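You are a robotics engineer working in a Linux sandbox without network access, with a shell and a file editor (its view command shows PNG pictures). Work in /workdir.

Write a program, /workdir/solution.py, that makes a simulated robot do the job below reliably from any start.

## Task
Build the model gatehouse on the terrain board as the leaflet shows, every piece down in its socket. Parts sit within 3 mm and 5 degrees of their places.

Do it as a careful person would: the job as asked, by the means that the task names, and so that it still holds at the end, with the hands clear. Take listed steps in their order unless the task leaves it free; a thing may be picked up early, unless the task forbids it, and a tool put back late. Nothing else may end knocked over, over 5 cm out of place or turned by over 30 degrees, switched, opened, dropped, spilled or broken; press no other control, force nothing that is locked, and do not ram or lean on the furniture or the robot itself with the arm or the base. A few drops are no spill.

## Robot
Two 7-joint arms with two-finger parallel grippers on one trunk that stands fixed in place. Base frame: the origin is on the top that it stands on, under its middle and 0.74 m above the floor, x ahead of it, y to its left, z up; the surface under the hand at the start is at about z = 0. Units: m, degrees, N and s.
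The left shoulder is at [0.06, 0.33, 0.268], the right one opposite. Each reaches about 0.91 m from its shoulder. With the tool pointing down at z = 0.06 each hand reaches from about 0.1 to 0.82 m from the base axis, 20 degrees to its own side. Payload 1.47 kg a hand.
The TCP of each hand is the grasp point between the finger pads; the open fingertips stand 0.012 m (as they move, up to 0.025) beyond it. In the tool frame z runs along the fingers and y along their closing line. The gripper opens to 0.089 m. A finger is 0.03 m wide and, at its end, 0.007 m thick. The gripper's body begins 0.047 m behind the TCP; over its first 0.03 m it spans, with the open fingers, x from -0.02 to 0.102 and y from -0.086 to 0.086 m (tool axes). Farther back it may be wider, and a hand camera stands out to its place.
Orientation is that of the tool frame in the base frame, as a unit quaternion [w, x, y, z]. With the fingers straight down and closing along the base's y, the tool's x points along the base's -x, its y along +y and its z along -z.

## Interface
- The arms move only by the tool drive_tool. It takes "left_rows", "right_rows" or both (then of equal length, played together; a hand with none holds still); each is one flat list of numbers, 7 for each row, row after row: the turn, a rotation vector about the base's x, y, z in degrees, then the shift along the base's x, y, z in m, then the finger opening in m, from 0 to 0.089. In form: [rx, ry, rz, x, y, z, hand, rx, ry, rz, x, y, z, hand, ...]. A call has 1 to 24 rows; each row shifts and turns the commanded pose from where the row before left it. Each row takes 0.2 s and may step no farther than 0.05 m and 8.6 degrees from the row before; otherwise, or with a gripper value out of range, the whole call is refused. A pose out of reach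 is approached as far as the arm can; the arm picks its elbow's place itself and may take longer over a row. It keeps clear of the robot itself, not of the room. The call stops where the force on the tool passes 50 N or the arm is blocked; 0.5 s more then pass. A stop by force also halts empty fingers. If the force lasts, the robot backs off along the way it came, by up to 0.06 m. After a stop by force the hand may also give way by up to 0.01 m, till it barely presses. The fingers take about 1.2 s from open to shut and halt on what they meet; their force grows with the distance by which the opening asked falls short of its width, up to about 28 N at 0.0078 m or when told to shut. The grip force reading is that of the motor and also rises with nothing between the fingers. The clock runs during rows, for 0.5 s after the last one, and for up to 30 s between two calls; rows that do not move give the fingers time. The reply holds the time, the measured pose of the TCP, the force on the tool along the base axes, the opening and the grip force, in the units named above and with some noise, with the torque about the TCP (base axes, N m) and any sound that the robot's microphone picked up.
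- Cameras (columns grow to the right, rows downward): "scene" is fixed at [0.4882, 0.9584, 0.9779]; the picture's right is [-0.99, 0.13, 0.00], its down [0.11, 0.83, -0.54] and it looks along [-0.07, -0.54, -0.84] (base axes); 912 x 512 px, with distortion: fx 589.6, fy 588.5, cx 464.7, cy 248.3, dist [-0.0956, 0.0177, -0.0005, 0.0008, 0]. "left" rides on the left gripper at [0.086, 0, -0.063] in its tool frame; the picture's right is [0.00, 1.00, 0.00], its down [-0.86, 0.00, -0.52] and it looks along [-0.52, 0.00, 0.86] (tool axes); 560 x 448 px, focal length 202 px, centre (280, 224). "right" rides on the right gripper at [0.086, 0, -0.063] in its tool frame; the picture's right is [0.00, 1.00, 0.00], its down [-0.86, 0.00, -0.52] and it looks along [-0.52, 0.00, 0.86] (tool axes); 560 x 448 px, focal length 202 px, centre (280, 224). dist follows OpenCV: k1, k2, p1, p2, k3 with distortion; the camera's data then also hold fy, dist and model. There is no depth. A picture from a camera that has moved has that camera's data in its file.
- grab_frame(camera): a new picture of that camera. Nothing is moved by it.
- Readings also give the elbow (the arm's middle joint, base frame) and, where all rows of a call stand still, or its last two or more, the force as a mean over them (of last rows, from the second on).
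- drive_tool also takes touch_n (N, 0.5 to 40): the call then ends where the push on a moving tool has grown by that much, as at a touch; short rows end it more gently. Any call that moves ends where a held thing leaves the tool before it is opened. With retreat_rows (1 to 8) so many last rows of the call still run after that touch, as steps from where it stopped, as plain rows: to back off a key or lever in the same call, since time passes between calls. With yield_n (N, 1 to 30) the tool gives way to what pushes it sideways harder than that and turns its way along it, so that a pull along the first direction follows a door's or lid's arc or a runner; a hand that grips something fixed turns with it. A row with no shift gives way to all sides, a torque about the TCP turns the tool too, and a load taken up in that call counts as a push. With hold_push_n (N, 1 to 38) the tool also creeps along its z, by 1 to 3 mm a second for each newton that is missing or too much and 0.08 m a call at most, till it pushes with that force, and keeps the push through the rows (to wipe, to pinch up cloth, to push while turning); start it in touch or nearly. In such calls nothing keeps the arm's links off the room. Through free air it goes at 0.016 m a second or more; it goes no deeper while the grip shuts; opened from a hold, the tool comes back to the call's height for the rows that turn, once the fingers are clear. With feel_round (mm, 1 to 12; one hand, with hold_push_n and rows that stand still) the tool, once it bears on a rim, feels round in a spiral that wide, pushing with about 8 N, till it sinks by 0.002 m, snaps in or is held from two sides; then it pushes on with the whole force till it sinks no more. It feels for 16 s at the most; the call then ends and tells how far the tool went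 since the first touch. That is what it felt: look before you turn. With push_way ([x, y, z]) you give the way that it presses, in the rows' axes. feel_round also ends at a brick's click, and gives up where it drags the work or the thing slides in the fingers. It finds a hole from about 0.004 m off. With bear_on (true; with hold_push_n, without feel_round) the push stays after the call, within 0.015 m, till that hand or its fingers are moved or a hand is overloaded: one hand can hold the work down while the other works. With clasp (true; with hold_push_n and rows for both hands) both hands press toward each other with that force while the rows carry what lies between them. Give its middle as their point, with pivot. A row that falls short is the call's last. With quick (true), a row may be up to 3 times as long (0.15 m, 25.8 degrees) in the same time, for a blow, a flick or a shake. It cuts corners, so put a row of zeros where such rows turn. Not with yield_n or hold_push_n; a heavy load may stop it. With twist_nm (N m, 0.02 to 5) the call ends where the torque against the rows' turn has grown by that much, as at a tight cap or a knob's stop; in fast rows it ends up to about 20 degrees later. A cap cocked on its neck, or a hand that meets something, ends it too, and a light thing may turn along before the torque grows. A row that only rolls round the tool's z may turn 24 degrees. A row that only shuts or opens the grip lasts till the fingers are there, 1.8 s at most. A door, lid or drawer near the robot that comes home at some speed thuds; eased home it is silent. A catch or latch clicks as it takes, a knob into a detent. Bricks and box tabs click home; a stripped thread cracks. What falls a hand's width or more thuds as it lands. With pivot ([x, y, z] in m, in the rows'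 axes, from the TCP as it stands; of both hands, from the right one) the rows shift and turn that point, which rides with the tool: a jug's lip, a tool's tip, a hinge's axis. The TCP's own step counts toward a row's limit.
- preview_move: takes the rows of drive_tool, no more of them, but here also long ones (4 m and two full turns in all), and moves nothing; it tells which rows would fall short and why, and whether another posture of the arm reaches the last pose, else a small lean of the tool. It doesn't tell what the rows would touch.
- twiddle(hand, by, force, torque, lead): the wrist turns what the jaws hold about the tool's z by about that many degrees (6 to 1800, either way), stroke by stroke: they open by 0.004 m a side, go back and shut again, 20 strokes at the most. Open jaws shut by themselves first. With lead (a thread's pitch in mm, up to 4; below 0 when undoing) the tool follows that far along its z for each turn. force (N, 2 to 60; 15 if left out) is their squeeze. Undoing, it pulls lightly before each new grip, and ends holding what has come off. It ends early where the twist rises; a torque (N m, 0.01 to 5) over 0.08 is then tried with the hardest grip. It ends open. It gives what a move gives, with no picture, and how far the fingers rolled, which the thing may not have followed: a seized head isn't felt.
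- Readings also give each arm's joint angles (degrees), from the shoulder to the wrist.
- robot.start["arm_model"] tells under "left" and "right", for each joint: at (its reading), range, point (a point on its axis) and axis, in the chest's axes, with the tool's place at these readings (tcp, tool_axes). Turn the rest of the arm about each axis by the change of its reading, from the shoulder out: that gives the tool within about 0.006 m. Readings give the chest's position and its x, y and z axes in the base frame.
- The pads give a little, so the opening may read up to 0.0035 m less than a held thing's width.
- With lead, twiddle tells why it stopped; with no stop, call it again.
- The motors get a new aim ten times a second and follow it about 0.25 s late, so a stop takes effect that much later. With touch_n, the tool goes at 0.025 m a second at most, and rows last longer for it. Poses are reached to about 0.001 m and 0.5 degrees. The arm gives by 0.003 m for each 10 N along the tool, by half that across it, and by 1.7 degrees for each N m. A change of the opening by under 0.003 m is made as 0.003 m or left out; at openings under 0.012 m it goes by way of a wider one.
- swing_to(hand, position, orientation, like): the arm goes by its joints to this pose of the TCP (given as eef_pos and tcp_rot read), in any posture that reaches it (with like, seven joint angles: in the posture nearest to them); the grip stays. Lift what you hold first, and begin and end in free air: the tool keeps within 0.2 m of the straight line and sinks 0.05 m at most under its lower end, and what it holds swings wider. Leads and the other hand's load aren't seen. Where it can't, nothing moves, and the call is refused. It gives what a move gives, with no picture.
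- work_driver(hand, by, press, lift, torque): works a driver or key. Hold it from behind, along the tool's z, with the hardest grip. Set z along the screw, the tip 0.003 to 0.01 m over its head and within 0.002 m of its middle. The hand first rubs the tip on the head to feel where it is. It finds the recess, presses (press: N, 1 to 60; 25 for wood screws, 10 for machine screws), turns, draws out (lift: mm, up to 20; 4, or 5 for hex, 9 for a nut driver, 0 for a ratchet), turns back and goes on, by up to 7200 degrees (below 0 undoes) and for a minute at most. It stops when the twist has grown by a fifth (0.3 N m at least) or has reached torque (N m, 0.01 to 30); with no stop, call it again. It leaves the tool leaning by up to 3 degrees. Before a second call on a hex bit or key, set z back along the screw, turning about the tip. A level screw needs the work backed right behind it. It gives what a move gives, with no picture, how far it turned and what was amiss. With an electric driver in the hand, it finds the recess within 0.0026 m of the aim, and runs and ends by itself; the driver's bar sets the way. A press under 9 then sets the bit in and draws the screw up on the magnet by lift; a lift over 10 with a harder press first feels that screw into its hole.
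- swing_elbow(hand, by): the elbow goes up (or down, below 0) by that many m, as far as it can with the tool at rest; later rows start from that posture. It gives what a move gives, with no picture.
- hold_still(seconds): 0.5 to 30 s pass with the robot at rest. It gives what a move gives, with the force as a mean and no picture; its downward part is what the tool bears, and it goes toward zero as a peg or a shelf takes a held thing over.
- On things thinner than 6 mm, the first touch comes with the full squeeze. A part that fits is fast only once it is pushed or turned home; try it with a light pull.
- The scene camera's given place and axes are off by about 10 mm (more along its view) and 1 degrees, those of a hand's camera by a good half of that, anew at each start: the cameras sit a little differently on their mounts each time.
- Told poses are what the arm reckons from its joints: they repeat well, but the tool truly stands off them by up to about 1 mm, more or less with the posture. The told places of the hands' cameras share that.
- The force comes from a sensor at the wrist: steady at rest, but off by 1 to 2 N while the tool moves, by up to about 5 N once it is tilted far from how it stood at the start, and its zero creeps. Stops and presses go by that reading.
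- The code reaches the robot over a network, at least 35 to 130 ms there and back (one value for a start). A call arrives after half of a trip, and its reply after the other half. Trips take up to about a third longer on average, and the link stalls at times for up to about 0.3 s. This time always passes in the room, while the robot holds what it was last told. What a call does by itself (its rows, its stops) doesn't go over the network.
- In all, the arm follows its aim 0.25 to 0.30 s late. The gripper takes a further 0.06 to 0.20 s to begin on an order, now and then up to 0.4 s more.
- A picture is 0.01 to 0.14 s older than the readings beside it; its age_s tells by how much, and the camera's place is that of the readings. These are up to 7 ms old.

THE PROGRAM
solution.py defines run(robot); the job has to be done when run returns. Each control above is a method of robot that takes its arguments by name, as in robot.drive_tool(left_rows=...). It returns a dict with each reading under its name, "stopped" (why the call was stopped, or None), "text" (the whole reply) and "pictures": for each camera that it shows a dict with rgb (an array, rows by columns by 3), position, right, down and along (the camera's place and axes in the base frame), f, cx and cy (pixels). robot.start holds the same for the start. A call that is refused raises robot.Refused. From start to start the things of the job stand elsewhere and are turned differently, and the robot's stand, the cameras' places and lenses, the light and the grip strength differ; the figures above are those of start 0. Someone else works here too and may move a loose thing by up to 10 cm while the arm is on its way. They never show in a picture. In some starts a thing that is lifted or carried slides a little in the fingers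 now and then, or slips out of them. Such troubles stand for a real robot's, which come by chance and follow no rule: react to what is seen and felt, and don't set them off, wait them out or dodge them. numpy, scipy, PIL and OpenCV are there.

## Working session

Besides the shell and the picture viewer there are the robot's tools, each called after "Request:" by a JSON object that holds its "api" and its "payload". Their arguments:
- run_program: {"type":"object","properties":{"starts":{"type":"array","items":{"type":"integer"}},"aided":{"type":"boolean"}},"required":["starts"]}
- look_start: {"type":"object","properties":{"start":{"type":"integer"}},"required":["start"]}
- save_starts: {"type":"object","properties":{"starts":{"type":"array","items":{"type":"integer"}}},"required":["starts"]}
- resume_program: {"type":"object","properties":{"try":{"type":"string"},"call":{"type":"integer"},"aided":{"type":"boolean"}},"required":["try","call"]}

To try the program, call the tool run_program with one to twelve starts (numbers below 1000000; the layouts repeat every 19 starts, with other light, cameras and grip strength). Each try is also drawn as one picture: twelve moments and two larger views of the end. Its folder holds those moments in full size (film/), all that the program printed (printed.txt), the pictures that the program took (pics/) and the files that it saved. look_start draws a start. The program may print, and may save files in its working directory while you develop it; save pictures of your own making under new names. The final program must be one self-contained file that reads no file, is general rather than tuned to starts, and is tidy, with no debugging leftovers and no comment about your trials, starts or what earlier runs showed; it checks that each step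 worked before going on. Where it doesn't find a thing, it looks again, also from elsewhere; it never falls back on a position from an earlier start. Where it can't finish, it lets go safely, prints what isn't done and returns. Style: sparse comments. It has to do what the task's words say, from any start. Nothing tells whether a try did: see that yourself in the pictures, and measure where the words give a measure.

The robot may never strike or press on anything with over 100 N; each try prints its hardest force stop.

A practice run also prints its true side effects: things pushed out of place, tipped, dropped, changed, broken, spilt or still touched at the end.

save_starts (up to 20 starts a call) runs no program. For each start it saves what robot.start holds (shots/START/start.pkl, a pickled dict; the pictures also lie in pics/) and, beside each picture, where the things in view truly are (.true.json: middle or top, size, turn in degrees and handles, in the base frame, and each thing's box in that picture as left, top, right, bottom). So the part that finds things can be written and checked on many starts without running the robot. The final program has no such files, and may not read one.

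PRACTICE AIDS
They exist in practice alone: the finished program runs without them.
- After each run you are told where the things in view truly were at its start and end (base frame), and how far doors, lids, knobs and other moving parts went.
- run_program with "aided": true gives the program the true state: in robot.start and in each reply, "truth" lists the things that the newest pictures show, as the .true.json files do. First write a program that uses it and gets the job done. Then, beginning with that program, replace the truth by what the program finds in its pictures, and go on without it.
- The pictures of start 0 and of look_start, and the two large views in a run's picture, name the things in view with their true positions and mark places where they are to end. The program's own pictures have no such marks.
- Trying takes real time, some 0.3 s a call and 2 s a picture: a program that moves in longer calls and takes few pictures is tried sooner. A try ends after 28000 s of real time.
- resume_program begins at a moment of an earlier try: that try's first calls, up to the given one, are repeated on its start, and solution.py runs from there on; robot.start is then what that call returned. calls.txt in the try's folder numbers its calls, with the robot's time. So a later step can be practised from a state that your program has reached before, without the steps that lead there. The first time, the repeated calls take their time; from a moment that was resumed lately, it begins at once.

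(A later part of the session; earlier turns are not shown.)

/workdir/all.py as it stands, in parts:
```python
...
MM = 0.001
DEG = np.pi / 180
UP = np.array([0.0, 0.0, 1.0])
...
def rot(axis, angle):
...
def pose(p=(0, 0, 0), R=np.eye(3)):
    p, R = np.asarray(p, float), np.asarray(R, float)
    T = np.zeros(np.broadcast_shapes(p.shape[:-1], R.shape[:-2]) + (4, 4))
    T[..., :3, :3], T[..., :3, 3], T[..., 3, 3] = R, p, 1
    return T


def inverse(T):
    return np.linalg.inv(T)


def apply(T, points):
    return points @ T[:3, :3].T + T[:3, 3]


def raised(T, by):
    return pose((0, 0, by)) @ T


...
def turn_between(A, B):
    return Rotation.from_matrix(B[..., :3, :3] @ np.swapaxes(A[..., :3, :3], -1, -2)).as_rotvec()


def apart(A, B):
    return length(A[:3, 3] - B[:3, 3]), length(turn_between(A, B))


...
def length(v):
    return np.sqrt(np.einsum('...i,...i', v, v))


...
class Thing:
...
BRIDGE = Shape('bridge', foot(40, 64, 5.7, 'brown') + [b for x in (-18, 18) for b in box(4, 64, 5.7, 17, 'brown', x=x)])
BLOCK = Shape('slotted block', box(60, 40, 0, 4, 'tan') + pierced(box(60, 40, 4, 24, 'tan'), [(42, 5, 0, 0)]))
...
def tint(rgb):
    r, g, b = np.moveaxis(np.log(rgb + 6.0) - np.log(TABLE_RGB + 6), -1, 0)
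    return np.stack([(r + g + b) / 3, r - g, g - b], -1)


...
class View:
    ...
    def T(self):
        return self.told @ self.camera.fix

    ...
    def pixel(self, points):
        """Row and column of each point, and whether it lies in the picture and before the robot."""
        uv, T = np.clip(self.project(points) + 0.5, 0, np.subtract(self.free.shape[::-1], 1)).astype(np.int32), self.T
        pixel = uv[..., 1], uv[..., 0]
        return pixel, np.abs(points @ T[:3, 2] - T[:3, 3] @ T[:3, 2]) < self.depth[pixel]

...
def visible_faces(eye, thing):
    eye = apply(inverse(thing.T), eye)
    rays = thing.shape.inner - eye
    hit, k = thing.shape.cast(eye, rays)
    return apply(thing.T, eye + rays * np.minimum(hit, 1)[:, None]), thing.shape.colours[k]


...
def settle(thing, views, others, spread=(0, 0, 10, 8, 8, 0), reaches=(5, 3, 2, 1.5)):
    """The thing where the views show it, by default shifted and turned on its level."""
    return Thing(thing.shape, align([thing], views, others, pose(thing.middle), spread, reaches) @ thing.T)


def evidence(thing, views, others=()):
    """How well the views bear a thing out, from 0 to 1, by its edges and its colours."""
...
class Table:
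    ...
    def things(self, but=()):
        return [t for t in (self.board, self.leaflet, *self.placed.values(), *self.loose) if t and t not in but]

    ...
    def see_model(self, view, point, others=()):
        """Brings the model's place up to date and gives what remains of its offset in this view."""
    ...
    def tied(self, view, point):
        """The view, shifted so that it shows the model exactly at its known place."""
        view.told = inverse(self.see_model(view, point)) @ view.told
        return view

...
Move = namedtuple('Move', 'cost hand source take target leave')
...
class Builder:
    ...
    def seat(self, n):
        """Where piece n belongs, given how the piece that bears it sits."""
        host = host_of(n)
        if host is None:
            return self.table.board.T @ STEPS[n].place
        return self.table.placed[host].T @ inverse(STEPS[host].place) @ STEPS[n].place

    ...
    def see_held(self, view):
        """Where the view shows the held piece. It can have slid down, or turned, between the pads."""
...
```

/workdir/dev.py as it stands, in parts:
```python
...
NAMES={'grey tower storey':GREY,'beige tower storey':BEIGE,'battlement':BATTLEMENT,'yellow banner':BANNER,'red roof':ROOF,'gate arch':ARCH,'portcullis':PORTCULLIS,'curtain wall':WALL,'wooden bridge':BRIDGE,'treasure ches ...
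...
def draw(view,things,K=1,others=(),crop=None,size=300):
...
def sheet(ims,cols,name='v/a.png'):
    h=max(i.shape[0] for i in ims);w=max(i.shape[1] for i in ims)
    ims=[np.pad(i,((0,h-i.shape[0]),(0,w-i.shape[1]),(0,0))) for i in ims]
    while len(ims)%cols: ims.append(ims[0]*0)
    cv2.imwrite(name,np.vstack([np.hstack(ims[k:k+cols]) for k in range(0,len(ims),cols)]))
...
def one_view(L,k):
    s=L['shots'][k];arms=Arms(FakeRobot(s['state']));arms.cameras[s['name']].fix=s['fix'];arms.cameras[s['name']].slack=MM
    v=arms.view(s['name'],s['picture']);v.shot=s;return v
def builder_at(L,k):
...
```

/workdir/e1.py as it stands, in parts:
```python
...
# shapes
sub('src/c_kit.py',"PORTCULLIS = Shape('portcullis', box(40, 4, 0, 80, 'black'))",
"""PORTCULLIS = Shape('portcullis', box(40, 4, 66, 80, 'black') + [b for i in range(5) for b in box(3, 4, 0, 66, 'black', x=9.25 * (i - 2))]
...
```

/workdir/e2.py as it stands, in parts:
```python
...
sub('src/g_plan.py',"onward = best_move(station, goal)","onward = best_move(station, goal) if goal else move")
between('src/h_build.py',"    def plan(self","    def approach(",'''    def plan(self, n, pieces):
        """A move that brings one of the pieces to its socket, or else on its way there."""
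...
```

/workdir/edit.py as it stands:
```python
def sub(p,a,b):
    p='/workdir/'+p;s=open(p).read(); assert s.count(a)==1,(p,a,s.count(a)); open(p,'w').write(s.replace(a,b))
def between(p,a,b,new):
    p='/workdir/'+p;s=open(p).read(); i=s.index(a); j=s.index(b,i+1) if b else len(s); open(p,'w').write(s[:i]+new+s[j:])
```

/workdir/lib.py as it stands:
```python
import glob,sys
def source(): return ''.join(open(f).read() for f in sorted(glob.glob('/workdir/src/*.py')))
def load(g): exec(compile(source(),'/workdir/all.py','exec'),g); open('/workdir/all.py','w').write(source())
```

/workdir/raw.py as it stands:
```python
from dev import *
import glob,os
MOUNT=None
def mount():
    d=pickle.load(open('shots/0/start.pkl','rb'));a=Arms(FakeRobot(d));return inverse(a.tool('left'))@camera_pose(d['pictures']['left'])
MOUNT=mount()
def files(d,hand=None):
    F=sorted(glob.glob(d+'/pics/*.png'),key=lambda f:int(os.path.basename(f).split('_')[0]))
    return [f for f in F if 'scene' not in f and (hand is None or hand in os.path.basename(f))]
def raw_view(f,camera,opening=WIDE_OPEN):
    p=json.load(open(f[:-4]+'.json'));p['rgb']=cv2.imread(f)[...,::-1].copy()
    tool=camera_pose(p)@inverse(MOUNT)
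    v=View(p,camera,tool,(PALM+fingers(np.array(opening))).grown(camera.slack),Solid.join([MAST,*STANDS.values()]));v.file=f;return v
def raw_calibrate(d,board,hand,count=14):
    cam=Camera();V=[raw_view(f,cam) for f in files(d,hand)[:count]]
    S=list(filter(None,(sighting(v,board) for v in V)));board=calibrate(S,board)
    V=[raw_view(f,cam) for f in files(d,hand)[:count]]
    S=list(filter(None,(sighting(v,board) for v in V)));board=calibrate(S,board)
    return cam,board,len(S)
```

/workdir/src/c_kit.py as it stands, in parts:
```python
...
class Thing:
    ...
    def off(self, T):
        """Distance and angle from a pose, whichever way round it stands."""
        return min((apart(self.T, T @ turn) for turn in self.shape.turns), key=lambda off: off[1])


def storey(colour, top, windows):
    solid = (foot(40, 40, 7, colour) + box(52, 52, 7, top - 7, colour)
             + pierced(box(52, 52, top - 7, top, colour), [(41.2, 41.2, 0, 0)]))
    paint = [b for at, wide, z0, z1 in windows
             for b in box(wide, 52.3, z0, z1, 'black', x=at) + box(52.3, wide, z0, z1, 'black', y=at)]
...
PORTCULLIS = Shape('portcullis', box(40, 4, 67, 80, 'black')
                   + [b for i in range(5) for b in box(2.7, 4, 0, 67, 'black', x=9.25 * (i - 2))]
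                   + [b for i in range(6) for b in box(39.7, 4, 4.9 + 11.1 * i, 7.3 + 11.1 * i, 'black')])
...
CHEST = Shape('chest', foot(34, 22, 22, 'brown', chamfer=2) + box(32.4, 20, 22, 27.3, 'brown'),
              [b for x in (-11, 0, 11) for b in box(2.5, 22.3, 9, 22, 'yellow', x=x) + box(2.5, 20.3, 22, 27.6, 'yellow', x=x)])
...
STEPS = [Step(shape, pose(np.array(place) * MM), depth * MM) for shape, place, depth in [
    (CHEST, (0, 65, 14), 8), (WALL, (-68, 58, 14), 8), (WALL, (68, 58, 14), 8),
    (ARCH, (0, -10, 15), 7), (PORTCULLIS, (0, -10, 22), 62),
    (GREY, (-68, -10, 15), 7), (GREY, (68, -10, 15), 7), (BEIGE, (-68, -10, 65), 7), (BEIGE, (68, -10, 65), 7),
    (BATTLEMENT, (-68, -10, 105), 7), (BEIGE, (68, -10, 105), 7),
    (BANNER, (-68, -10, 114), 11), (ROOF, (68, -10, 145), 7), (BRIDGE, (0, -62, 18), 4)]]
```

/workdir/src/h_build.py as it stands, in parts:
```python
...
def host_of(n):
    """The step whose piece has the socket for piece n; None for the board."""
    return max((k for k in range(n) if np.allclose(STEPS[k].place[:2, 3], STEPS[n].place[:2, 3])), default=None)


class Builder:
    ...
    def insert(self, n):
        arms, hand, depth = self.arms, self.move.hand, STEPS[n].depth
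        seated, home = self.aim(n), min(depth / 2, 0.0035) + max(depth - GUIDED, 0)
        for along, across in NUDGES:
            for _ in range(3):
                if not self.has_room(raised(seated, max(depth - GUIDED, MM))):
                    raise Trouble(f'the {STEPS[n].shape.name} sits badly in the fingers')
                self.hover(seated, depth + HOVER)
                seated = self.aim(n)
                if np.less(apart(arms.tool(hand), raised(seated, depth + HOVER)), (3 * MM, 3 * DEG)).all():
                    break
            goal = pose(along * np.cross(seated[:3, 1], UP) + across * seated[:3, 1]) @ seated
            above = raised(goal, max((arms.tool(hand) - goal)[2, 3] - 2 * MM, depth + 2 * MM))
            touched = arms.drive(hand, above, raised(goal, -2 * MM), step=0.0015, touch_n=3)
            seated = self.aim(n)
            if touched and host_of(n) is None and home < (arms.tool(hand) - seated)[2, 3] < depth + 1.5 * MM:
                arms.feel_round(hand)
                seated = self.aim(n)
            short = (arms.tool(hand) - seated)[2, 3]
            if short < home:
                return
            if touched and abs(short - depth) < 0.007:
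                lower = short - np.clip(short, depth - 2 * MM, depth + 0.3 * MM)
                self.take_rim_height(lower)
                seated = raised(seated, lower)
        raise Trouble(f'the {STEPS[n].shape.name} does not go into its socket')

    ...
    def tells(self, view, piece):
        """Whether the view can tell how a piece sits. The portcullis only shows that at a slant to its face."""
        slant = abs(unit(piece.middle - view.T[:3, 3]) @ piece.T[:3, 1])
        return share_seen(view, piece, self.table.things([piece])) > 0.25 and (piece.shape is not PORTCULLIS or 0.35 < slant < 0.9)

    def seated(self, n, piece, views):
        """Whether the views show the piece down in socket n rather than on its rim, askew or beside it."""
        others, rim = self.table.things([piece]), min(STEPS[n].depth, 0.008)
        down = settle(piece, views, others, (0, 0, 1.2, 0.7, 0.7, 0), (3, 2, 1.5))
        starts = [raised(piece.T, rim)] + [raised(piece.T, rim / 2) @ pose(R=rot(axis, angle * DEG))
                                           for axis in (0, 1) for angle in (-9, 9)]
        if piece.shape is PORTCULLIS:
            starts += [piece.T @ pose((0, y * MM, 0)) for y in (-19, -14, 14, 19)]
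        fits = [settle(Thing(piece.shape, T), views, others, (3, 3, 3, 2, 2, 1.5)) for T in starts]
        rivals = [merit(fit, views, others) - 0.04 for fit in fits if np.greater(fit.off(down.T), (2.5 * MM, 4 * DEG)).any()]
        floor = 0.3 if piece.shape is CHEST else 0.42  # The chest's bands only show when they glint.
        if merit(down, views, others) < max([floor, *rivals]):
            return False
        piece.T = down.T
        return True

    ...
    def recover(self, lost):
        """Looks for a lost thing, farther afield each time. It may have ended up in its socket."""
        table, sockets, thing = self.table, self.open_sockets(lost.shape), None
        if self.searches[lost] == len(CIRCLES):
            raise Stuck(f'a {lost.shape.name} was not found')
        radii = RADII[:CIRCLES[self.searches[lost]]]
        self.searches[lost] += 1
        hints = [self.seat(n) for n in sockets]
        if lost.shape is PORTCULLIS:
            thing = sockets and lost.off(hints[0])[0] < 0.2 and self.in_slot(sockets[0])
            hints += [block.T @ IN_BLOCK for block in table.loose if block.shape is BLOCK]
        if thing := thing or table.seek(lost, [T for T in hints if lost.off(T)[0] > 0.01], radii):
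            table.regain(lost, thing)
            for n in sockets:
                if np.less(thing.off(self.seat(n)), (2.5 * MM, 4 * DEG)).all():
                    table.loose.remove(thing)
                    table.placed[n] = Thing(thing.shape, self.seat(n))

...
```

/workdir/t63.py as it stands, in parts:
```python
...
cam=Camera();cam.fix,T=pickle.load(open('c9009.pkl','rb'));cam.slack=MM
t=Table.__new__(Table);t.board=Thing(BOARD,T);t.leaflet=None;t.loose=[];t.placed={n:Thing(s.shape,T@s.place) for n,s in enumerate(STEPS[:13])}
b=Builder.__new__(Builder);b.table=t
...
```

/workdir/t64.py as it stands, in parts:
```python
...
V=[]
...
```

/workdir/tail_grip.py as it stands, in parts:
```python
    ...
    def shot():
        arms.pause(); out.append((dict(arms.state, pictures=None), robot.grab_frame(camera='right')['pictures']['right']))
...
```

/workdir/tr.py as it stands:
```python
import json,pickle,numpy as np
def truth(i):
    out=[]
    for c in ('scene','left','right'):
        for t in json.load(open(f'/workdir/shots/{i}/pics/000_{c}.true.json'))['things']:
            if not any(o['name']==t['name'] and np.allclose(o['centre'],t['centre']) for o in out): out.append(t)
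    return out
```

View /workdir/v/a.png

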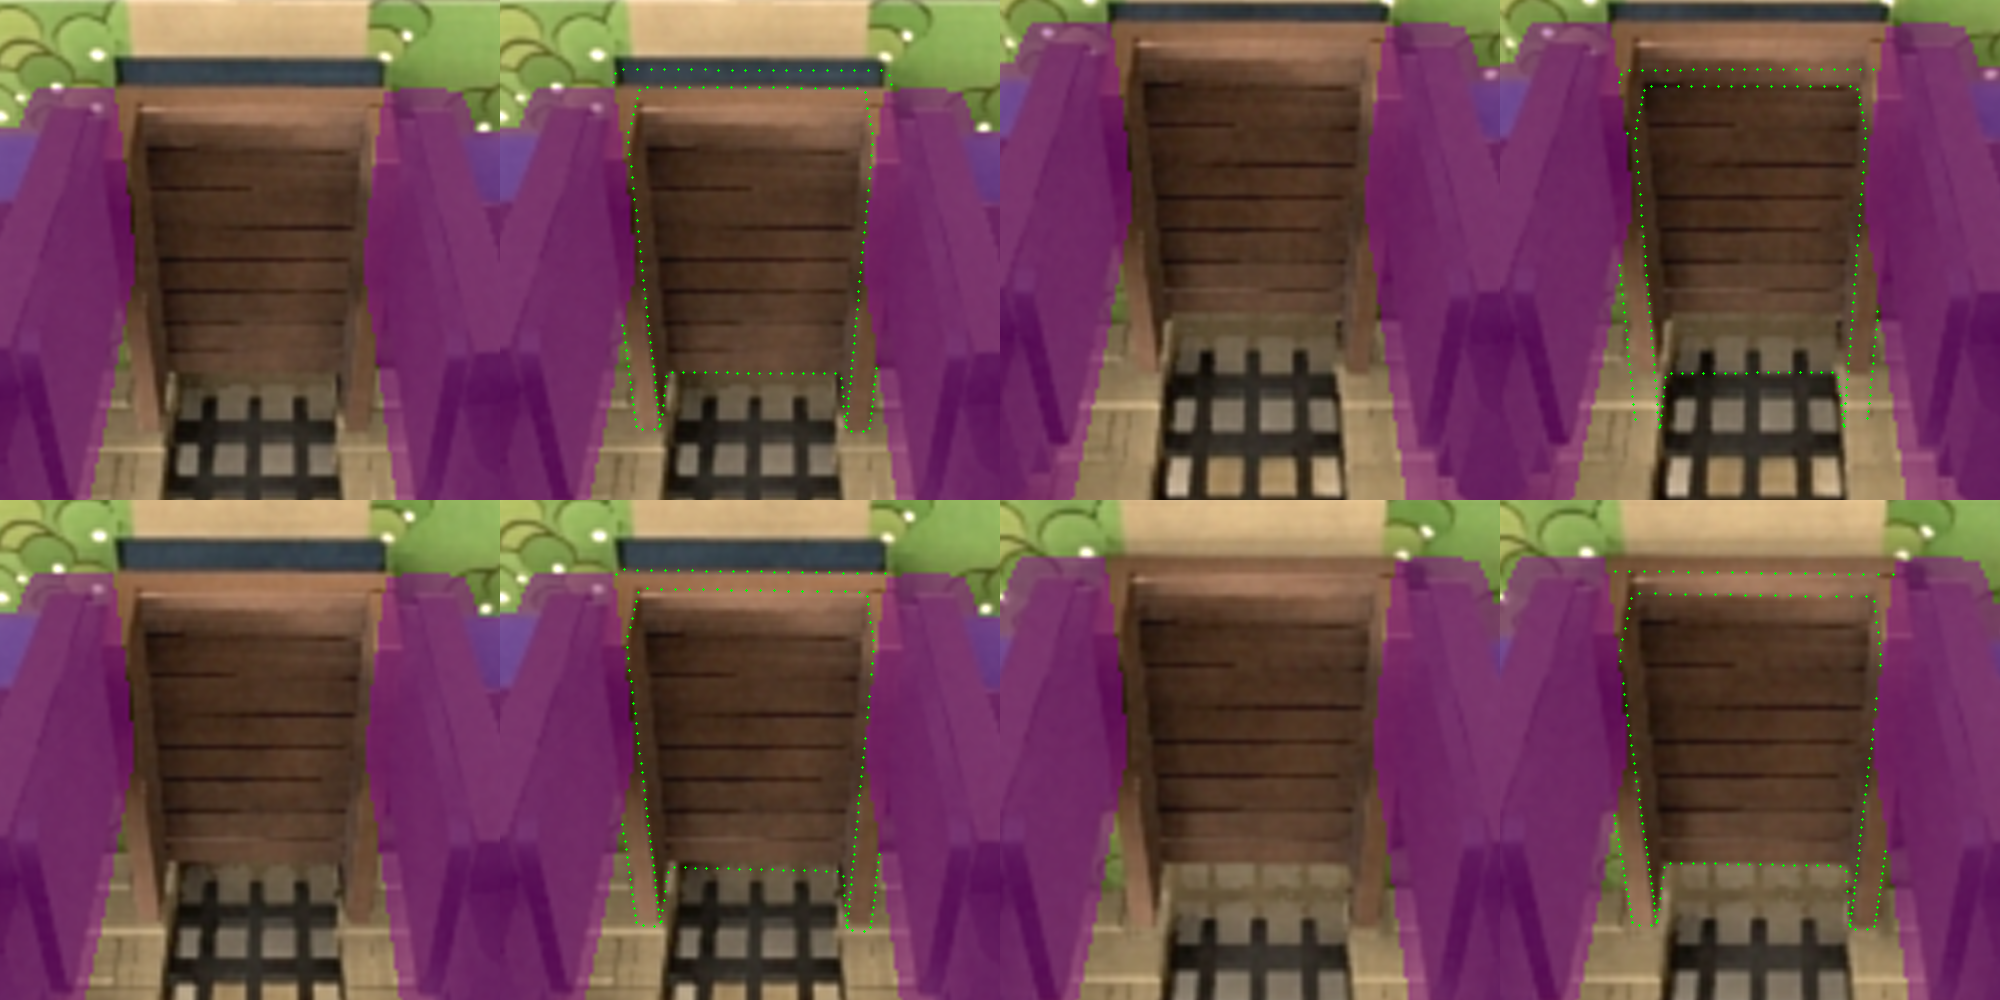

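```bash
cd /workdir && export OMP_NUM_THREADS=1 && cat > t65.py <<'E'
from t63 import *
class A: pass
b.arms=A();b.move=Move(0,'left',None,0,None,0)
v=raw_view(f'{d}/pics/959_left.png',cam,.04);t.see_model(v,b.seat(13)[:3,3])
R=(inverse(v.tool)@b.seat(13))[:3,:3];R=np.round(R)
_merit=merit
def merit(f,V,o):
    m=_merit(f,V,o);H=inverse(V[0].tool)@f.T
    if SHOW: print('       ',(H[:3,3]*1000).round(1),np.degrees(turn_between(pose(R=R),H)).round(1),np.round(evidence(f,V,o),2),round(m,2))
    return m
import sys;SHOW=len(sys.argv)>1
Builder.see_held.__globals__['merit']=merit
b.arms.held={'left':Thing(BRIDGE,pose((-.0194,0,.034),R))}
for k in (956,959,962,965,968):
    v=raw_view(f'{d}/pics/{k}_left.png',cam,.04)
    f=b.see_held(v);H=inverse(v.tool)@f.T
    print(k,(H[:3,3]*1000).round(1),np.degrees(turn_between(pose(R=R),H)).round(1),'prior',(b.arms.held['left'].T[:3,3]*1000).round(1))
    p,c=visible_faces(v.T[:3,3],f);px=v.pixel(p)[0];print('   tint',np.percentile(tint(v.rgb[px]),[10,50,90],axis=0).round(2).tolist(),cam.wood)
E
python3 t65.py x
```

```text
        [-19.4   0.5  34.1] [-0.   0.1 -0. ] [0.76 0.65] 0.61
        [-19.4   0.5  34.1] [-0.   0.1 -0. ] [0.76 0.64] 0.61
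        [-19.3   0.5  34. ] [-0.   0.2 -0. ] [0.76 0.66] 0.62
        [-20.1   0.4  35.5] [-0.  -1.8 -0.2] [0.74 0.69] 0.62
        [-18.6   0.6  32.8] [-0.   1.8 -0. ] [0.77 0.62] 0.61
        [-22.4   0.1  36.5] [-0.  -0.7 -0.2] [0.73 0.65] 0.59
        [-23.5  -0.2  37.8] [-0.  -1.8 -0.2] [0.73 0.65] 0.59
        [-28.   -0.4  38.3] [0.  3.5 0.2] [0.7  0.65] 0.56
956 [-19.4   0.5  34.1] [-0.   0.1 -0. ] prior [-19.4   0.   34. ]
   tint [[-2.04, 0.13, -0.11], [-1.7, 0.19, -0.03], [-1.3, 0.22, 0.02]] [182.62888  157.58003  114.107895]
        [-19.4   0.2  33.6] [-0.   0.1  0. ] [0.69 0.5 ] 0.49
        [-19.3   0.3  36.8] [-0.   0.2 -0. ] [0.73 0.47] 0.5
        [-20.4   0.1  38.4] [-0.  -2.5 -0.1] [0.66 0.47] 0.45
        [-19.1   0.4  36.4] [-0.   0.7 -0. ] [0.69 0.49] 0.49
        [-22.5  -0.1  43. ] [ 0.  -8.4  0.2] [0.57 0.54] 0.42
        [-21.3   0.4  35.9] [-0.  -0.4 -0.1] [0.81 0.5 ] 0.57
        [-20.9   0.   38.3] [ 0.  -2.5 -0.2] [0.67 0.49] 0.47
        [-24.1  -0.1  40.5] [ 0.  -5.9 -0. ] [0.65 0.51] 0.46
959 [-21.3   0.4  35.9] [-0.  -0.4 -0.1] prior [-21.3   0.4  35.9]
   tint [[-2.15, 0.15, -0.1], [-1.82, 0.19, -0.05], [-1.51, 0.24, 0.02]] [176.16809 152.44608 110.72958]
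        [-21.3   0.4  35.9] [ 0.  -0.2 -0.1] [0.78 0.43] 0.52
        [-21.3   0.2  38.4] [-0.  -0.3 -0.1] [0.56 0.44] 0.37
        [-21.3   0.1  38.5] [-0.  -0.4 -0.1] [0.56 0.44] 0.37
        [-22.3  -0.3  40.2] [ 0.  -2.7  0.1] [0.7  0.43] 0.46
        [-19.9   0.3  35.8] [-0.   2.8 -0.1] [0.82 0.42] 0.54
        [-18.1   0.4  36. ] [-0.  -0.1 -0.1] [0.81 0.41] 0.52
        [-31.4   0.3  35.8] [ 0.  -6.2  0. ] [0.66 0.48] 0.45
        [-22.8  -0.1  39.7] [ 0.  -4.3 -0.2] [0.69 0.46] 0.46
962 [-21.3   0.4  35.9] [ 0.  -0.2 -0.1] prior [-21.3   0.4  35.9]
   tint [[-2.17, 0.15, -0.11], [-1.85, 0.2, -0.04], [-1.51, 0.24, 0.04]] [164.28262 142.07579 102.98242]
        [-21.3   0.4  35.8] [ 0.  -0.3 -0.1] [0.76 0.48] 0.53
        [-21.3   0.4  44.1] [-0.  -0.4 -0.1] [0.59 0.43] 0.39
        [-20.2   0.4  35.7] [-0.   2.1 -0.1] [0.81 0.43] 0.53
        [-21.4   0.4  44.2] [-0.  -0.5 -0.1] [0.6  0.44] 0.4
        [-22.6  -0.3  40.1] [ 0.  -3.3 -0.1] [0.67 0.43] 0.44
        [-20.1   0.4  35.5] [-0.   2.2 -0.1] [0.81 0.43] 0.53
        [-19.1   0.4  36.5] [-0.  -1.1 -0.1] [0.71 0.46] 0.48
        [-18.3   0.3  37.3] [-0.  -6.2 -0.2] [0.65 0.5 ] 0.46
965 [-21.3   0.4  35.8] [ 0.  -0.3 -0.1] prior [-21.3   0.4  35.9]
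   tint [[-2.16, 0.14, -0.11], [-1.83, 0.19, -0.04], [-1.5, 0.24, 0.02]] [170.98973 147.94603 107.27725]
        [-21.3   0.4  36.1] [-0.  -0.2 -0.1] [0.8  0.45] 0.54
        [-21.3   0.1  38.4] [-0.  -0.2 -0.1] [0.69 0.47] 0.47
        [-19.9   0.3  35.9] [-0.   2.8 -0.1] [0.85 0.46] 0.58
        [-21.2   0.1  38.3] [-0.  -0.1 -0.1] [0.68 0.47] 0.46
        [-24.1   0.3  36.2] [ 0.  -6.8 -0.1] [0.66 0.51] 0.47
        [-22.4  -0.1  38.7] [ 0.   0.8 -0.1] [0.73 0.47] 0.5
        [-20.    0.3  36. ] [-0.   2.8 -0. ] [0.85 0.45] 0.58
        [-21.5   0.3  35.7] [0.  5.4 0. ] [0.85 0.45] 0.57
968 [-21.3   0.4  36.1] [-0.  -0.2 -0.1] prior [-21.3   0.4  35.9]
   tint [[-2.2, 0.15, -0.1], [-1.82, 0.19, -0.03], [-1.49, 0.26, 0.03]] [167.97647 145.10666 105.13571]
```

```bash
cd /workdir && for r in runs/03[3-6]*; do echo "== $r"; sed -n '/^STEP 13 /,$p' $r/notes.txt | grep -E "TOUCH|FEEL|SLID|RIM|seated 13|drive \[[-0-9.]+, [-0-9.]+, -(9|1[0-3])\.[0-9]\]" | grep -v "w 5[0-9]" | sed -e 's/ F \[.*\] w/ w/' | cut -c1-130 | head -8; done | head -130
```

```text
== runs/033_start38
  drive [-0.3, 0.2, -12.0] miss [-0.0, 0.3, 2.1] [-0.0, 0.1, -0.0] w 39.9 TOUCH
  seated 13 True views 1 merit 0.77
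  seated 13 True views 2 merit 0.78
== runs/033_start45
  drive [0.1, -0.1, -33.0] miss [-0.3, 0.1, 8.3] [0.1, -0.2, -0.2] w 63.9 TOUCH
  drive [-0.2, 0.1, -10.4] miss [0.0, -0.2, 1.9] [-0.2, -0.2, 0.1] w 40.0 TOUCH
  seated 13 True views 1 merit 0.78
  seated 13 True views 2 merit 0.74
== runs/033_start48
  drive [0.2, -0.0, -33.6] miss [0.0, -0.2, 7.8] [0.1, 0.1, -0.2] w 40.0 TOUCH
  drive [-0.4, -0.2, -11.3] miss [0.0, 0.1, 2.3] [-0.2, 0.2, 0.1] w 40.0 TOUCH
  seated 13 True views 1 merit 0.70
  seated 13 True views 2 merit 0.64
== runs/033_start49
  drive [-0.1, 0.0, -10.8] miss [0.3, -0.1, 2.2] [0.1, -0.0, 0.1] w 40.1 TOUCH
  seated 13 True views 1 merit 0.73
  seated 13 True views 2 merit 0.71
== runs/033_start54
  drive [0.1, -0.1, -10.6] miss [0.1, 0.6, 0.9] [0.2, 0.1, -0.1] w 40.0 
  seated 13 True views 1 merit 0.80
  seated 13 True views 2 merit 0.80
== runs/033_start56
  drive [-0.7, 0.7, -11.8] miss [-0.0, 0.1, 1.5] [0.1, -0.1, -0.1] w 40.0 TOUCH
  seated 13 False views 1 merit 0.69
  seated 13 True views 2 merit 0.73
== runs/034_start39
  drive [-0.0, -0.0, -11.0] miss [0.2, 0.0, 4.6] [-0.3, -0.0, 0.0] w 39.9 TOUCH
  seated 13 False views 1 merit 0.75
  seated 13 True views 2 merit 0.77
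== runs/034_start40
  drive [0.8, 0.1, -10.7] miss [0.6, -0.3, 3.4] [0.1, 0.1, -0.2] w 40.0 TOUCH
  seated 13 True views 1 merit 0.81
  seated 13 True views 2 merit 0.85
== runs/034_start41
  drive [0.3, 0.4, -10.6] miss [0.1, -0.3, 1.8] [-0.0, -0.0, -0.2] w 40.0 TOUCH
  seated 13 True views 1 merit 0.78
  seated 13 True views 2 merit 0.75
== runs/034_start42
  drive [0.3, -0.3, -11.5] miss [0.5, -0.3, 2.0] [-0.2, 0.1, -0.0] w 40.0 TOUCH
  seated 13 True views 1 merit 0.72
  seated 13 True views 2 merit 0.79
== runs/034_start43
  drive [0.2, 0.1, -11.2] miss [-0.0, -0.3, 1.8] [-0.1, 0.1, 0.2] w 39.9 TOUCH
  seated 13 True views 1 merit 0.83
  seated 13 True views 2 merit 0.83
== runs/034_start44
  drive [0.5, 0.4, -11.1] miss [-0.2, -0.3, 1.9] [0.0, -0.2, -0.1] w 40.0 TOUCH
  seated 13 True views 1 merit 0.78
  seated 13 True views 2 merit 0.79
== runs/035_start44
  drive [0.5, 0.1, -11.7] miss [0.2, 0.5, 2.4] [0.1, 0.1, -0.1] w 40.0 TOUCH
  seated 13 True views 1 merit 0.81
  seated 13 True views 2 merit 0.77
== runs/035_start46
  drive [0.3, 0.6, -10.9] miss [0.2, 0.1, 5.2] [-0.0, 0.1, 0.1] w 39.9 TOUCH
  FEEL [-5.4, -7.1, 8.8] None
  seated 13 True views 1 merit 0.79
  seated 13 True views 2 merit 0.81
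== runs/035_start47
  drive [0.3, -0.2, -11.7] miss [-0.0, 0.6, 2.2] [-0.1, 0.1, -0.2] w 40.0 TOUCH
  seated 13 True views 1 merit 0.74
  seated 13 True views 2 merit 0.69
== runs/035_start50
  drive [0.3, 0.1, -10.9] miss [0.2, 0.7, 7.9] [0.0, -0.1, -0.1] w 40.1 TOUCH
  FEEL [0.4, 0.3, 1.1] stopped in row 1 (right hand): it sank and bears again, or is held from two sides; the commanded pose is no
  seated 13 False views 1 merit 0.71
  seated 13 True views 2 merit 0.77
== runs/035_start51
  drive [0.2, -0.4, -11.6] miss [-0.3, -0.0, 10.1] [0.1, 0.0, 0.3] w 40.0 TOUCH
  RIM lower 5.2
  held SLID [-6.3, -0.1, -3.0] [-0.0, 23.8, -0.0] ev [0.61, 0.88] true-fit [-5.6, -0.7, -6.8] zspan 8.0
  held SLID [-2.4, -0.1, -4.1] [-0.0, -0.0, -0.0] ev [0.56, 0.76] true-fit [-3.6, 0.2, -2.8] zspan 8.0
  held SLID [6.5, 0.2, 6.4] [0.1, -17.3, 0.1] ev [0.64, 0.87] true-fit [3.2, -1.1, -4.3] zspan 9.0
  drive [-0.1, -0.2, -32.7] miss [0.2, 0.5, 6.4] [0.2, 0.0, 0.0] w 40.0 TOUCH
  drive [0.1, 0.2, -11.1] miss [-0.2, -0.0, 2.3] [-0.0, -0.1, 0.2] w 40.0 TOUCH
  seated 13 True views 1 merit 0.76
== runs/035_start52
  drive [0.2, -0.6, -10.9] miss [0.1, -0.3, 1.6] [-0.1, -0.0, 0.2] w 40.0 TOUCH
  seated 13 True views 1 merit 0.75
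  seated 13 True views 2 merit 0.71
== runs/036_start50
  drive [-0.6, -0.3, -10.3] miss [0.4, 0.4, 4.8] [0.2, 0.0, 0.2] w 40.1 TOUCH
  FEEL [-5.1, 1.3, -1.3] None
  seated 13 True views 1 merit 0.76
  seated 13 True views 2 merit 0.78
== runs/036_start51
  drive [-0.2, -0.8, -11.1] miss [0.1, 0.4, 2.2] [0.1, -0.1, -0.0] w 40.0 TOUCH
  seated 13 True views 1 merit 0.80
  seated 13 True views 2 merit 0.80
== runs/036_start53
  held SLID [-0.3, -0.1, -1.5] [0.0, 1.9, 0.1] ev [0.84, 0.84] true-fit [-1.2, -0.1, 0.7] zspan 1.0
  drive [0.4, 0.1, -33.3] miss [0.2, 0.1, 9.7] [0.1, -0.1, 0.3] w 40.0 TOUCH
  drive [0.1, -0.4, -33.0] miss [0.3, 1.0, 7.3] [0.0, -0.0, 0.2] w 40.0 TOUCH
  drive [-0.2, 0.2, -32.5] miss [0.6, 0.2, 7.8] [-0.2, 0.1, -0.0] w 40.0 TOUCH
  drive [-0.1, -0.6, -11.9] miss [-0.1, -0.3, 4.6] [-0.0, 0.0, -0.0] w 40.0 TOUCH
  FEEL [0.4, 1.6, 0.1] stopped in row 1 (left hand): it sank and bears again, or is held from two sides; the commanded pose is now
  seated 13 False views 1 merit 0.79
  seated 13 True views 2 merit 0.78
== runs/036_start55
  held SLID [-0.2, -0.2, -1.5] [-0.0, 1.0, 0.2] ev [0.81, 0.81] true-fit [-2.4, 0.4, 1.2] zspan 1.0
  drive [0.0, -0.3, -11.8] miss [-0.2, 0.1, 6.9] [0.2, -0.1, 0.2] w 40.0 TOUCH
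  FEEL [1.1, 0.1, 0.8] stopped in row 1 (left hand): it sank and bears again, or is held from two sides; the commanded pose is now
  RIM lower 0.0
  drive [2.8, -0.7, -11.3] miss [-0.2, 0.0, 7.6] [0.0, 0.3, 0.1] w 40.0 TOUCH
  RIM lower 1.5
  held SLID [0.3, 0.1, 0.7] [-0.0, -1.5, -0.0] ev [0.85, 0.73] true-fit [-0.2, -0.2, -1.5] zspan 2.0
  drive [-1.5, 0.3, -10.4] miss [-0.0, -0.1, 4.9] [0.0, -0.3, 0.1] w 40.0 TOUCH
== runs/036_start57
  drive [0.6, 0.9, -11.0] miss [-0.1, 0.1, 1.1] [-0.2, -0.1, 0.1] w 40.0 TOUCH
  seated 13 True views 1 merit 0.78
  seated 13 True views 2 merit 0.79
== runs/036_start60
  drive [-0.2, -0.1, -11.9] miss [-0.2, 0.2, 5.6] [-0.1, -0.3, -0.2] w 40.2 TOUCH
  FEEL [0.3, 1.9, 0.4] stopped in row 1 (left hand): it sank and bears again, or is held from two sides; the commanded pose is now
  seated 13 True views 1 merit 0.76
  seated 13 False views 2 merit 0.74
  seated 13 True views 3 merit 0.75
```

```bash
cd /workdir && cat exp_head.py; echo -----; cat exp_go.py; echo -----; cat callof.py; echo -----; cat exp_cfg.py; echo ----; cat tail_drop.py
```

```text
def resume_builder(robot, rundir, shot):
    import sys; sys.path.insert(0, '/workdir')
    L = pickle.load(open(f'/workdir/runs/{rundir}/log.pkl', 'rb')); s = L['shots'][shot]
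    shapes = {x.name: x for x in [st.shape for st in STEPS] + [BLOCK]}
    class Fake: start = dict(robot.start, pictures={x['name']: dict(x['picture'], rgb=cv2.imdecode(x['picture']['rgb'], 1) if x['picture']['rgb'].ndim < 3 else x['picture']['rgb']) for x in L['shots'][:2]})
    b = Builder(Fake); t, a, w = b.table, b.arms, s['world']; a.robot = robot; t.views.clear()
    for h in HANDS:
        a.cameras[h].fix = L['fix'][h]; a.cameras[h].slack = MM
        a.held[h] = s['held'][h] and Thing(shapes[s['held'][h][0]], s['held'][h][1].copy())
        a.asked[h] = 0.0 if a.held[h] else float(a.opening(h))
        if a.held[h]: a.grasped = float(a.opening(h))
    t.board = Thing(BOARD, w['board']); t.loose = [Thing(shapes[n], T) for n, T in w['loose']]; t.placed = {k: Thing(STEPS[k].shape, T) for k, T in w['placed'].items()}
    t.leaflet = Thing(LEAFLET, L['leaflet']); t.rests = L['rests']; t.unseen_height = LOOSE_HEIGHT; t.active = s['name']
    global find_top
    old = find_top; find_top = lambda *a: (L['top'], L['half']); t.find_walls(.005); find_top = old
    return b
-----
def run(robot):
    def miss(case):
        s = pickle.load(open(f'/workdir/runs/{case[0]}/log.pkl', 'rb'))['shots'][case[1]]['state']
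        return sum(length(np.subtract(s[h + '_eef_pos'], robot.start[h + '_eef_pos'])) for h in HANDS)
    case = min(CASES, key=miss); print(case)
    b = resume_builder(robot, *case); b.table.survey = lambda: None
    t0 = time.time()
    try:
        PREP(b); b.build(); b.finish()
    except Exception: print(traceback.format_exc()[-600:])
    finish(b, t0)
-----
import sys,pickle
run,shot=sys.argv[1],int(sys.argv[2])
L=pickle.load(open(f'runs/{run}/log.pkl','rb'));t=L['shots'][shot]['state']['time_s']
lines=[l.split() for l in open(f'runs/{run}/calls.txt')]
print(t,L['shots'][shot]['name'],[' '.join(l) for l in lines if len(l)>1 and abs(float(l[1])-t)<2.5])
-----

CASES=[('019_start4',67)]
def PREP(b):
    b.table.placed.pop(4);b.table.lost.append(Thing(PORTCULLIS,raised(b.seat(4),.09)));b.checked=False
    del STEPS[5:]
----

# ---- fault injection for development
DROP = dict(rng=None, due=None, done=set())
_take = Builder.take
def _drop_take(b):
    if DROP['rng'] is None: DROP['rng'] = np.random.default_rng(int(b.arms.robot.start['pictures']['left']['rgb'].sum()) % 100000 + SEED)
    n, rng = b.due()[0], DROP['rng']; DROP['due'] = None
    if n not in DROP['done']:
        DROP['done'].add(n)
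        if rng.random() < CHANCE.get(n, CHANCE['*']): DROP['due'] = int(rng.choice([0, 1, 1, 1, 2, 3], 1)[0])
    _take(b)
Builder.take = _drop_take
_call2 = Arms.call
def _drop_call(self, control, **a):
    hand = next((h for h in HANDS if self.held[h]), None); rng = DROP['rng']
    if hand and DROP['due'] is not None and control in ('swing_to', 'drive_tool'):
        DROP['due'] -= 1
        if DROP['due'] < 0:
            DROP['due'] = None; share = rng.uniform(.3, 1)
            if control == 'swing_to':
                q = self.joints(hand) + share * (np.radians(a['like']) * JOINT_SIGN[hand] - self.joints(hand)); T = link_frames(hand, q)[-1]
                _call2(self, control, hand=hand, position=T[:3, 3].tolist(), orientation=np.roll(Rotation.from_matrix(T[:3, :3]).as_quat(), 1).tolist(), like=(np.degrees(q) * JOINT_SIGN[hand]).tolist())
            else:
                rows = np.reshape(a[hand + '_rows'], (-1, 7)); rows[:, :6] *= share
                _call2(self, control, **dict(a, **{hand + '_rows': rows.ravel().tolist()}))
            T = self.tool(hand); room = BUILDER[0].table.room(unseen_height=0)
            if self.loaded_gripper(hand).at(T).gap(room, .05) > .035:
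                _call2(self, 'drive_tool', **{hand + '_rows': [*map(float, np.r_[rng.uniform(-6, 6, 2), 0]), 0., 0., 0., 0.] * 2})
            note('  INJECT', self.held[hand].shape.name, self.tool(hand)[:3, 3].round(3).tolist())
            self.state = self.robot.drive_tool(**{hand + '_rows': [0.] * 6 + [float(min(self.grasped + .012, .089))]})
            self.state = self.robot.hold_still(seconds=.5)
            return _call2(self, 'drive_tool', **{hand + '_rows': [0.] * 7})
    return _call2(self, control, **a)
Arms.call = _drop_call
```

```bash
cd /workdir && export OMP_NUM_THREADS=1 && python3 - <<'E'
from edit import *
sub('src/c_kit.py','''        return min((apart(self.T, T @ turn) for turn in self.shape.turns), key=lambda off: off[1])
''','''        return min((apart(self.T, T @ turn) for turn in self.shape.turns), key=lambda off: off[1])

    def astray(self, T):
        """Whether it is farther from a pose, or at some corner higher, than a socket allows."""
        lift = (apply(self.T, self.shape.corners) - apply(T, self.shape.corners))[:, 2].max()
        return np.greater((*self.off(T), lift), (2.5 * MM, 4 * DEG, 2.5 * MM)).any()
''')
sub('src/h_build.py','''        starts = [raised(piece.T, rim)] + [raised(piece.T, rim / 2) @ pose(R=rot(axis, angle * DEG))
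                                           for axis in (0, 1) for angle in (-9, 9)]
''','''        tilts = np.minimum(rim / piece.shape.size[[1, 0]], 9 * DEG)
        starts = [raised(piece.T, rim)] + [raised(piece.T, rim / 2) @ pose(R=rot(axis, sign * tilts[axis]))
                                           for axis in (0, 1) for sign in (-1, 1)]
''')
sub('src/h_build.py',"for fit in fits if np.greater(fit.off(down.T), (2.5 * MM, 4 * DEG)).any()]","for fit in fits if fit.astray(down.T)]")
sub('src/h_build.py',"if np.less(thing.off(self.seat(n)), (2.5 * MM, 4 * DEG)).all():","if not thing.astray(self.seat(n)):")
sub('src/h_build.py',"host_of(n) is None and home < (arms","host_of(n) is None and home - MM < (arms")
E
python3 t64.py 2>&1 | head -8 | cut -c1-60; python3 t63.py | grep "so far"
cat > t66.py <<'E'
from dev import *
import glob,sys
def old(self, n, piece, views):
    others, rim = self.table.things([piece]), min(STEPS[n].depth, 0.008)
    down = settle(piece, views, others, (0, 0, 1.2, 0.7, 0.7, 0), (3, 2, 1.5))
    starts = [raised(piece.T, rim)] + [raised(piece.T, rim / 2) @ pose(R=rot(axis, angle * DEG)) for axis in (0, 1) for angle in (-9, 9)]
    if piece.shape is PORTCULLIS: starts += [piece.T @ pose((0, y * MM, 0)) for y in (-19, -14, 14, 19)]
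    fits = [settle(Thing(piece.shape, T), views, others, (3, 3, 3, 2, 2, 1.5)) for T in starts]
    rivals = [merit(fit, views, others) - 0.04 for fit in fits if np.greater(fit.off(down.T), (2.5 * MM, 4 * DEG)).any()]
    return merit(down, views, others) >= max([0.3 if piece.shape is CHEST else 0.42, *rivals])
C=Counter()
for r in sorted(glob.glob('runs/03[3-6]*')):
    L=pickle.load(open(r+'/log.pkl','rb'));S=L['shots']
    first=next(k for k in range(len(S)) if all(s['world'] and len(s['world']['placed'])==14 for s in S[k:]))
    b=builder_at(L,len(S)-1);t=b.table;V=[]
    try:
        for k in range(first+1,len(S)): V.append(t.tied(one_view(L,k),t.board.middle+.05*UP))
    except Trouble: pass
    out=[]
    for n,p in t.placed.items():
        W=[v for v in V if b.tells(v,p)]
        for m in range(2,min(len(W),3)+1):
            T=p.T;o=old(b,n,p,W[:m]);w=b.seated(n,p,W[:m]);p.T=T;C[m,bool(o),w]+=1
            if not(o and w): out.append(f'{n}/{m}:{int(o)}{int(w)}')
    print(r,len(V),out,flush=True)
print(C)
E
timeout 570 python3 t66.py
```

```text
978 1 False down [0.4, 0.4, 0.0] 0.73 [(np.float64(0.76), np
982 2 False down [0.5, 0.1, 0.0] 0.75 [(np.float64(0.87), np
985 3 False down [0.2, 0.0, 0.0] 0.73 [(np.float64(0.87), np
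989 3 False down [-0.9, 0.1, -0.0] 0.72 [(np.float64(0.87), 
993 4 False down [0.5, 0.2, 0.0] 0.72 [(np.float64(0.88), np
998 5 False down [0.6, -0.5, 0.0] 0.68 [(np.float64(0.88), n
1001 6 False down [0.1, -0.2, 0.0] 0.7 [(np.float64(0.86), n
1004 7 False down [0.2, -0.8, 0.0] 0.67 [(np.float64(0.85), 
   seated so far False
   seated so far True
   seated so far False
   seated so far False
   seated so far False
   seated so far False
   seated so far True
   seated so far False
runs/033_start38 6 []
runs/033_start45 6 ['0/2:00']
runs/033_start48 6 ['0/3:00']
runs/033_start49 5 []
runs/033_start54 7 []
runs/033_start56 6 ['0/3:00']
runs/034_start39 6 ['0/2:00', '0/3:00']
runs/034_start40 5 []
runs/034_start41 7 ['0/2:00', '0/3:00', '8/2:00', '13/2:10']
runs/034_start42 5 []
runs/034_start43 5 ['6/2:00']
runs/034_start44 7 ['4/2:00']
runs/035_start44 5 []
runs/035_start46 5 ['0/2:00']
runs/035_start47 6 ['6/3:00']
runs/035_start50 5 []
runs/035_start51 7 ['6/2:00', '13/3:10']
runs/035_start52 5 []
runs/036_start50 5 ['3/2:10']
runs/036_start51 5 ['13/3:10']
runs/036_start53 5 ['0/2:00']
runs/036_start55 5 ['3/2:10']
runs/036_start57 5 []
runs/036_start60 6 ['0/2:00', '13/2:01']
Counter({(2, True, True): 316, (3, True, True): 254, (2, False, False): 10, (3, False, False): 5, (2, True, False): 3, (3, True, False): 2, (2, False, True): 1})
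```

```bash
cd /workdir && export OMP_NUM_THREADS=1 && cat > t67.py <<'E'
from dev import *
for r,n in (('034_start41',13),('035_start51',13),('036_start51',13),('036_start50',3),('036_start55',3),('034_start39',0),('034_start41',0)):
    L=pickle.load(open('runs/'+r+'/log.pkl','rb'));S=L['shots']
    first=next(k for k in range(len(S)) if all(s['world'] and len(s['world']['placed'])==14 for s in S[k:]))
    b=builder_at(L,len(S)-1);t=b.table;V=[t.tied(one_view(L,k),t.board.middle+.05*UP) for k in range(first+1,len(S))]
    p=t.placed[n];W=[v for v in V if b.tells(v,p)];others=t.things([p])
    tr=[x for s in S[first:] for x in s['truth'] or [] if NAMES.get(x['name']) is p.shape][-1]
    print(r,n,tr['foot_top_z'],((np.array(tr['centre'])-p.middle)@p.T[:3,:3]*1000).round(1),[b.seated(n,Thing(p.shape,p.T),W[:m]) for m in range(2,len(W)+1)])
    for m in range(2,len(W)+1):
        views=W[:m];rim=min(STEPS[n].depth,.008);down=settle(p,views,others,(0,0,1.2,.7,.7,0),(3,2,1.5))
        tilts = np.minimum(rim / p.shape.size[[1, 0]], 9 * DEG)
        starts = [raised(p.T, rim)] + [raised(p.T, rim / 2) @ pose(R=rot(axis, sign * tilts[axis])) for axis in (0, 1) for sign in (-1, 1)]
        fits=[settle(Thing(p.shape, T), views, others, (3, 3, 3, 2, 2, 1.5)) for T in starts]
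        f=max(fits,key=lambda f:merit(f,views,others)*(.1+f.astray(down.T)));D=inverse(down.T)@f.T
        print('   ',m,np.round(evidence(down,views,others),2),round(merit(down,views,others),2),'rival',np.round(evidence(f,views,others),2),round(merit(f,views,others),2),(D[:3,3]*1000).round(1),np.degrees(turn_between(np.eye(4),D)).round(1),f.astray(down.T))
E
python3 t67.py
```

```text
034_start41 13 [0.018, 0.035] [-0.4  0.1  0.3] [False, True, True, True]
    2 [0.81 0.88] 0.75 rival [0.85 0.87] 0.79 [0.6 0.4 0.5] [-2.7 -2.4 -0.2] True
    3 [0.84 0.9 ] 0.79 rival [0.82 0.91] 0.78 [-1.2 -0.1  1.2] [1.1 3.5 0.2] True
    4 [0.84 0.89] 0.79 rival [0.81 0.89] 0.77 [-1.1 -0.1  1. ] [1.4 3.5 0.3] True
    5 [0.84 0.9 ] 0.8 rival [0.79 0.91] 0.75 [ 0.7 -0.   1.1] [ 1.  -3.5  0.1] True
035_start51 13 [0.018, 0.035] [-0.8  0.5  1.5] [True, False, False, False]
    2 [0.84 0.9 ] 0.79 rival [0.82 0.9 ] 0.77 [-1.1 -0.1  1.6] [1.2 2.9 0.2] True
    3 [0.66 0.92] 0.63 rival [0.83 0.92] 0.8 [-0.3 -0.2  2.2] [ 0.9 -0.4 -0.1] True
    4 [0.66 0.9 ] 0.63 rival [0.78 0.92] 0.75 [-0.4 -0.1  1.9] [1.7 0.  0.1] True
    5 [0.66 0.88] 0.62 rival [0.76 0.89] 0.72 [-0.3 -0.   1.7] [ 2.1 -0.2  0. ] True
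036_start51 13 [0.018, 0.035] [0.3 0.9 1.5] [True, False]
    2 [0.85 0.9 ] 0.8 rival [0.85 0.89] 0.8 [-1.   0.1  1.1] [1.5 3.1 0.2] True
    3 [0.78 0.92] 0.74 rival [0.83 0.91] 0.79 [-0.5 -0.1  1.8] [1.5 0.8 0.2] True
036_start50 3 [0.015, 0.084] [-0.1  0.5  1.3] [False, True]
    2 [0.71 0.87] 0.66 rival [0.78 0.85] 0.72 [-0.1 -0.8  2.7] [ 0.1 -1.1  0.2] True
    3 [0.77 0.78] 0.68 rival [0.64 0.79] 0.57 [-0.7  0.6  1.2] [ 0.6  2.9 -0.4] True
036_start55 3 [0.015, 0.084] [-0.3 -0.4  0.9] [False, True, True]
    2 [0.72 0.92] 0.69 rival [0.79 0.92] 0.76 [-1.3  0.9  3.7] [ 0.  -2.4  0.9] True
    3 [0.8  0.93] 0.78 rival [0.75 0.91] 0.71 [-0.6  0.   1.7] [0.4 2.1 0.1] True
    4 [0.82 0.95] 0.8 rival [0.65 0.95] 0.64 [ 0.2 -0.4  3.7] [-0.4 -0.2  0.4] True
034_start39 0 [0.014, 0.042] [0.4 1.4 0.5] [False, True, True, True, True]
    2 [0.73 0.76] 0.63 rival [0.76 0.84] 0.7 [ 0.3 -0.4  7.5] [ 0.2 -0.5 -0.4] True
    3 [0.71 0.81] 0.64 rival [0.74 0.88] 0.69 [ 0.2 -0.1  7.3] [-0.3 -0.8 -0.9] True
    4 [0.71 0.8 ] 0.63 rival [0.69 0.83] 0.63 [ 0.3 -0.3  6.8] [-0.5 -1.1 -1. ] True
    5 [0.72 0.78] 0.64 rival [0.68 0.81] 0.61 [-0.1  2.2  3.4] [ 7.9  1.  -0. ] True
    6 [0.71 0.78] 0.63 rival [0.68 0.8 ] 0.61 [0.  2.4 3.5] [ 8.2  0.8 -0. ] True
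034_start41 0 [0.014, 0.042] [-0.5 -0.5  0.2] [False, False, True, True, True, True]
    2 [0.65 0.76] 0.57 rival [0.74 0.81] 0.67 [-0.9 -1.3  8. ] [-0.   0.  -0.1] True
    3 [0.62 0.81] 0.56 rival [0.71 0.85] 0.65 [-1.3 -1.1  8. ] [-0.2  0.3 -0.1] True
    4 [0.65 0.82] 0.58 rival [0.67 0.84] 0.61 [-1.2 -0.5  6.9] [ 0.6 -0.   0.3] True
    5 [0.68 0.78] 0.6 rival [0.67 0.79] 0.59 [-0.1  1.9  2.8] [ 7.6  0.9 -0.5] True
    6 [0.67 0.77] 0.59 rival [0.66 0.78] 0.58 [-0.1  1.8  2.7] [ 7.5  0.9 -0.6] True
    7 [0.69 0.76] 0.6 rival [0.66 0.77] 0.57 [-0.2  1.7  2.9] [ 7.5  0.9 -0.8] True
```

```bash
cd /workdir && export OMP_NUM_THREADS=1 && cat > t68.py <<'E'
from dev import *
ims=[]
for r,n in (('035_start51',13),):
    L=pickle.load(open('runs/'+r+'/log.pkl','rb'));S=L['shots']
    first=next(k for k in range(len(S)) if all(s['world'] and len(s['world']['placed'])==14 for s in S[k:]))
    b=builder_at(L,len(S)-1);t=b.table;V=[]
    for k in range(first+1,len(S)):
        v=one_view(L,k);T=v.told.copy();V.append(t.tied(v,t.board.middle+.05*UP));D=v.told@inverse(T);print(k,v.shot['name'],((apply(D,t.board.middle)-t.board.middle)*1000).round(1),np.degrees(turn_between(np.eye(4),D)).round(2))
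    p=t.placed[n];W=[v for v in V if b.tells(v,p)];others=t.things([p]);print(t.board.T[2,3],(inverse(b.seat(n))@p.T)[:3,3]*1000)
    for v in W:
        down=settle(p,[v],others,(0,0,1.2,.7,.7,0),(3,2,1.5));f=settle(Thing(p.shape,raised(p.T,.002)),[v],others,(3,3,3,2,2,1.5));D=inverse(p.T)@f.T
        print(round(merit(down,[v],others),2),round(merit(f,[v],others),2),(D[:3,3]*1000).round(1),np.degrees(turn_between(np.eye(4),D)).round(1),round(length(v.T[:3,3]-p.middle),2))
        ims.append(draw(v,[down,t.board],others=others,crop=Thing(BLOCK,p.T@pose((0,0,0))),size=520))
sheet(ims,3)
E
python3 t68.py
```

```text
163 right [-0.2  0.1  0.1] [0.07 0.28 0.  ]
164 right [-0.2 -0.1 -0.2] [-0.1   0.25  0.  ]
165 left [-0.2 -0.1  0.2] [-0.16  0.18 -0.  ]
166 left [-0.2 -0.2 -0.3] [-0.21  0.25 -0.  ]
167 left [-0.   0.  -0.5] [0.   0.05 0.  ]
168 right [-0.1  0.2  0.3] [0.26 0.06 0.  ]
169 right [-0.2 -0.1 -0.5] [-0.13  0.21  0.  ]
-0.0008907800619548374 [ 0.00579882 -0.46886471  0.00048994]
0.7 0.76 [-0.2  1.5  2.1] [-1.3  0.2 -0.2] 0.29
0.85 0.87 [-0.3 -0.1  1.7] [ 1.1 -0.5  0.4] 0.26
0.81 0.82 [-0.7 -0.6  1.6] [ 0.9 -0.1 -0.2] 0.25
0.62 0.66 [0.2 1.  1.5] [-0.4  0.8 -0.1] 0.31
0.56 0.63 [-0.1  1.2  1.5] [-0.1 -2.   0.1] 0.31
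```

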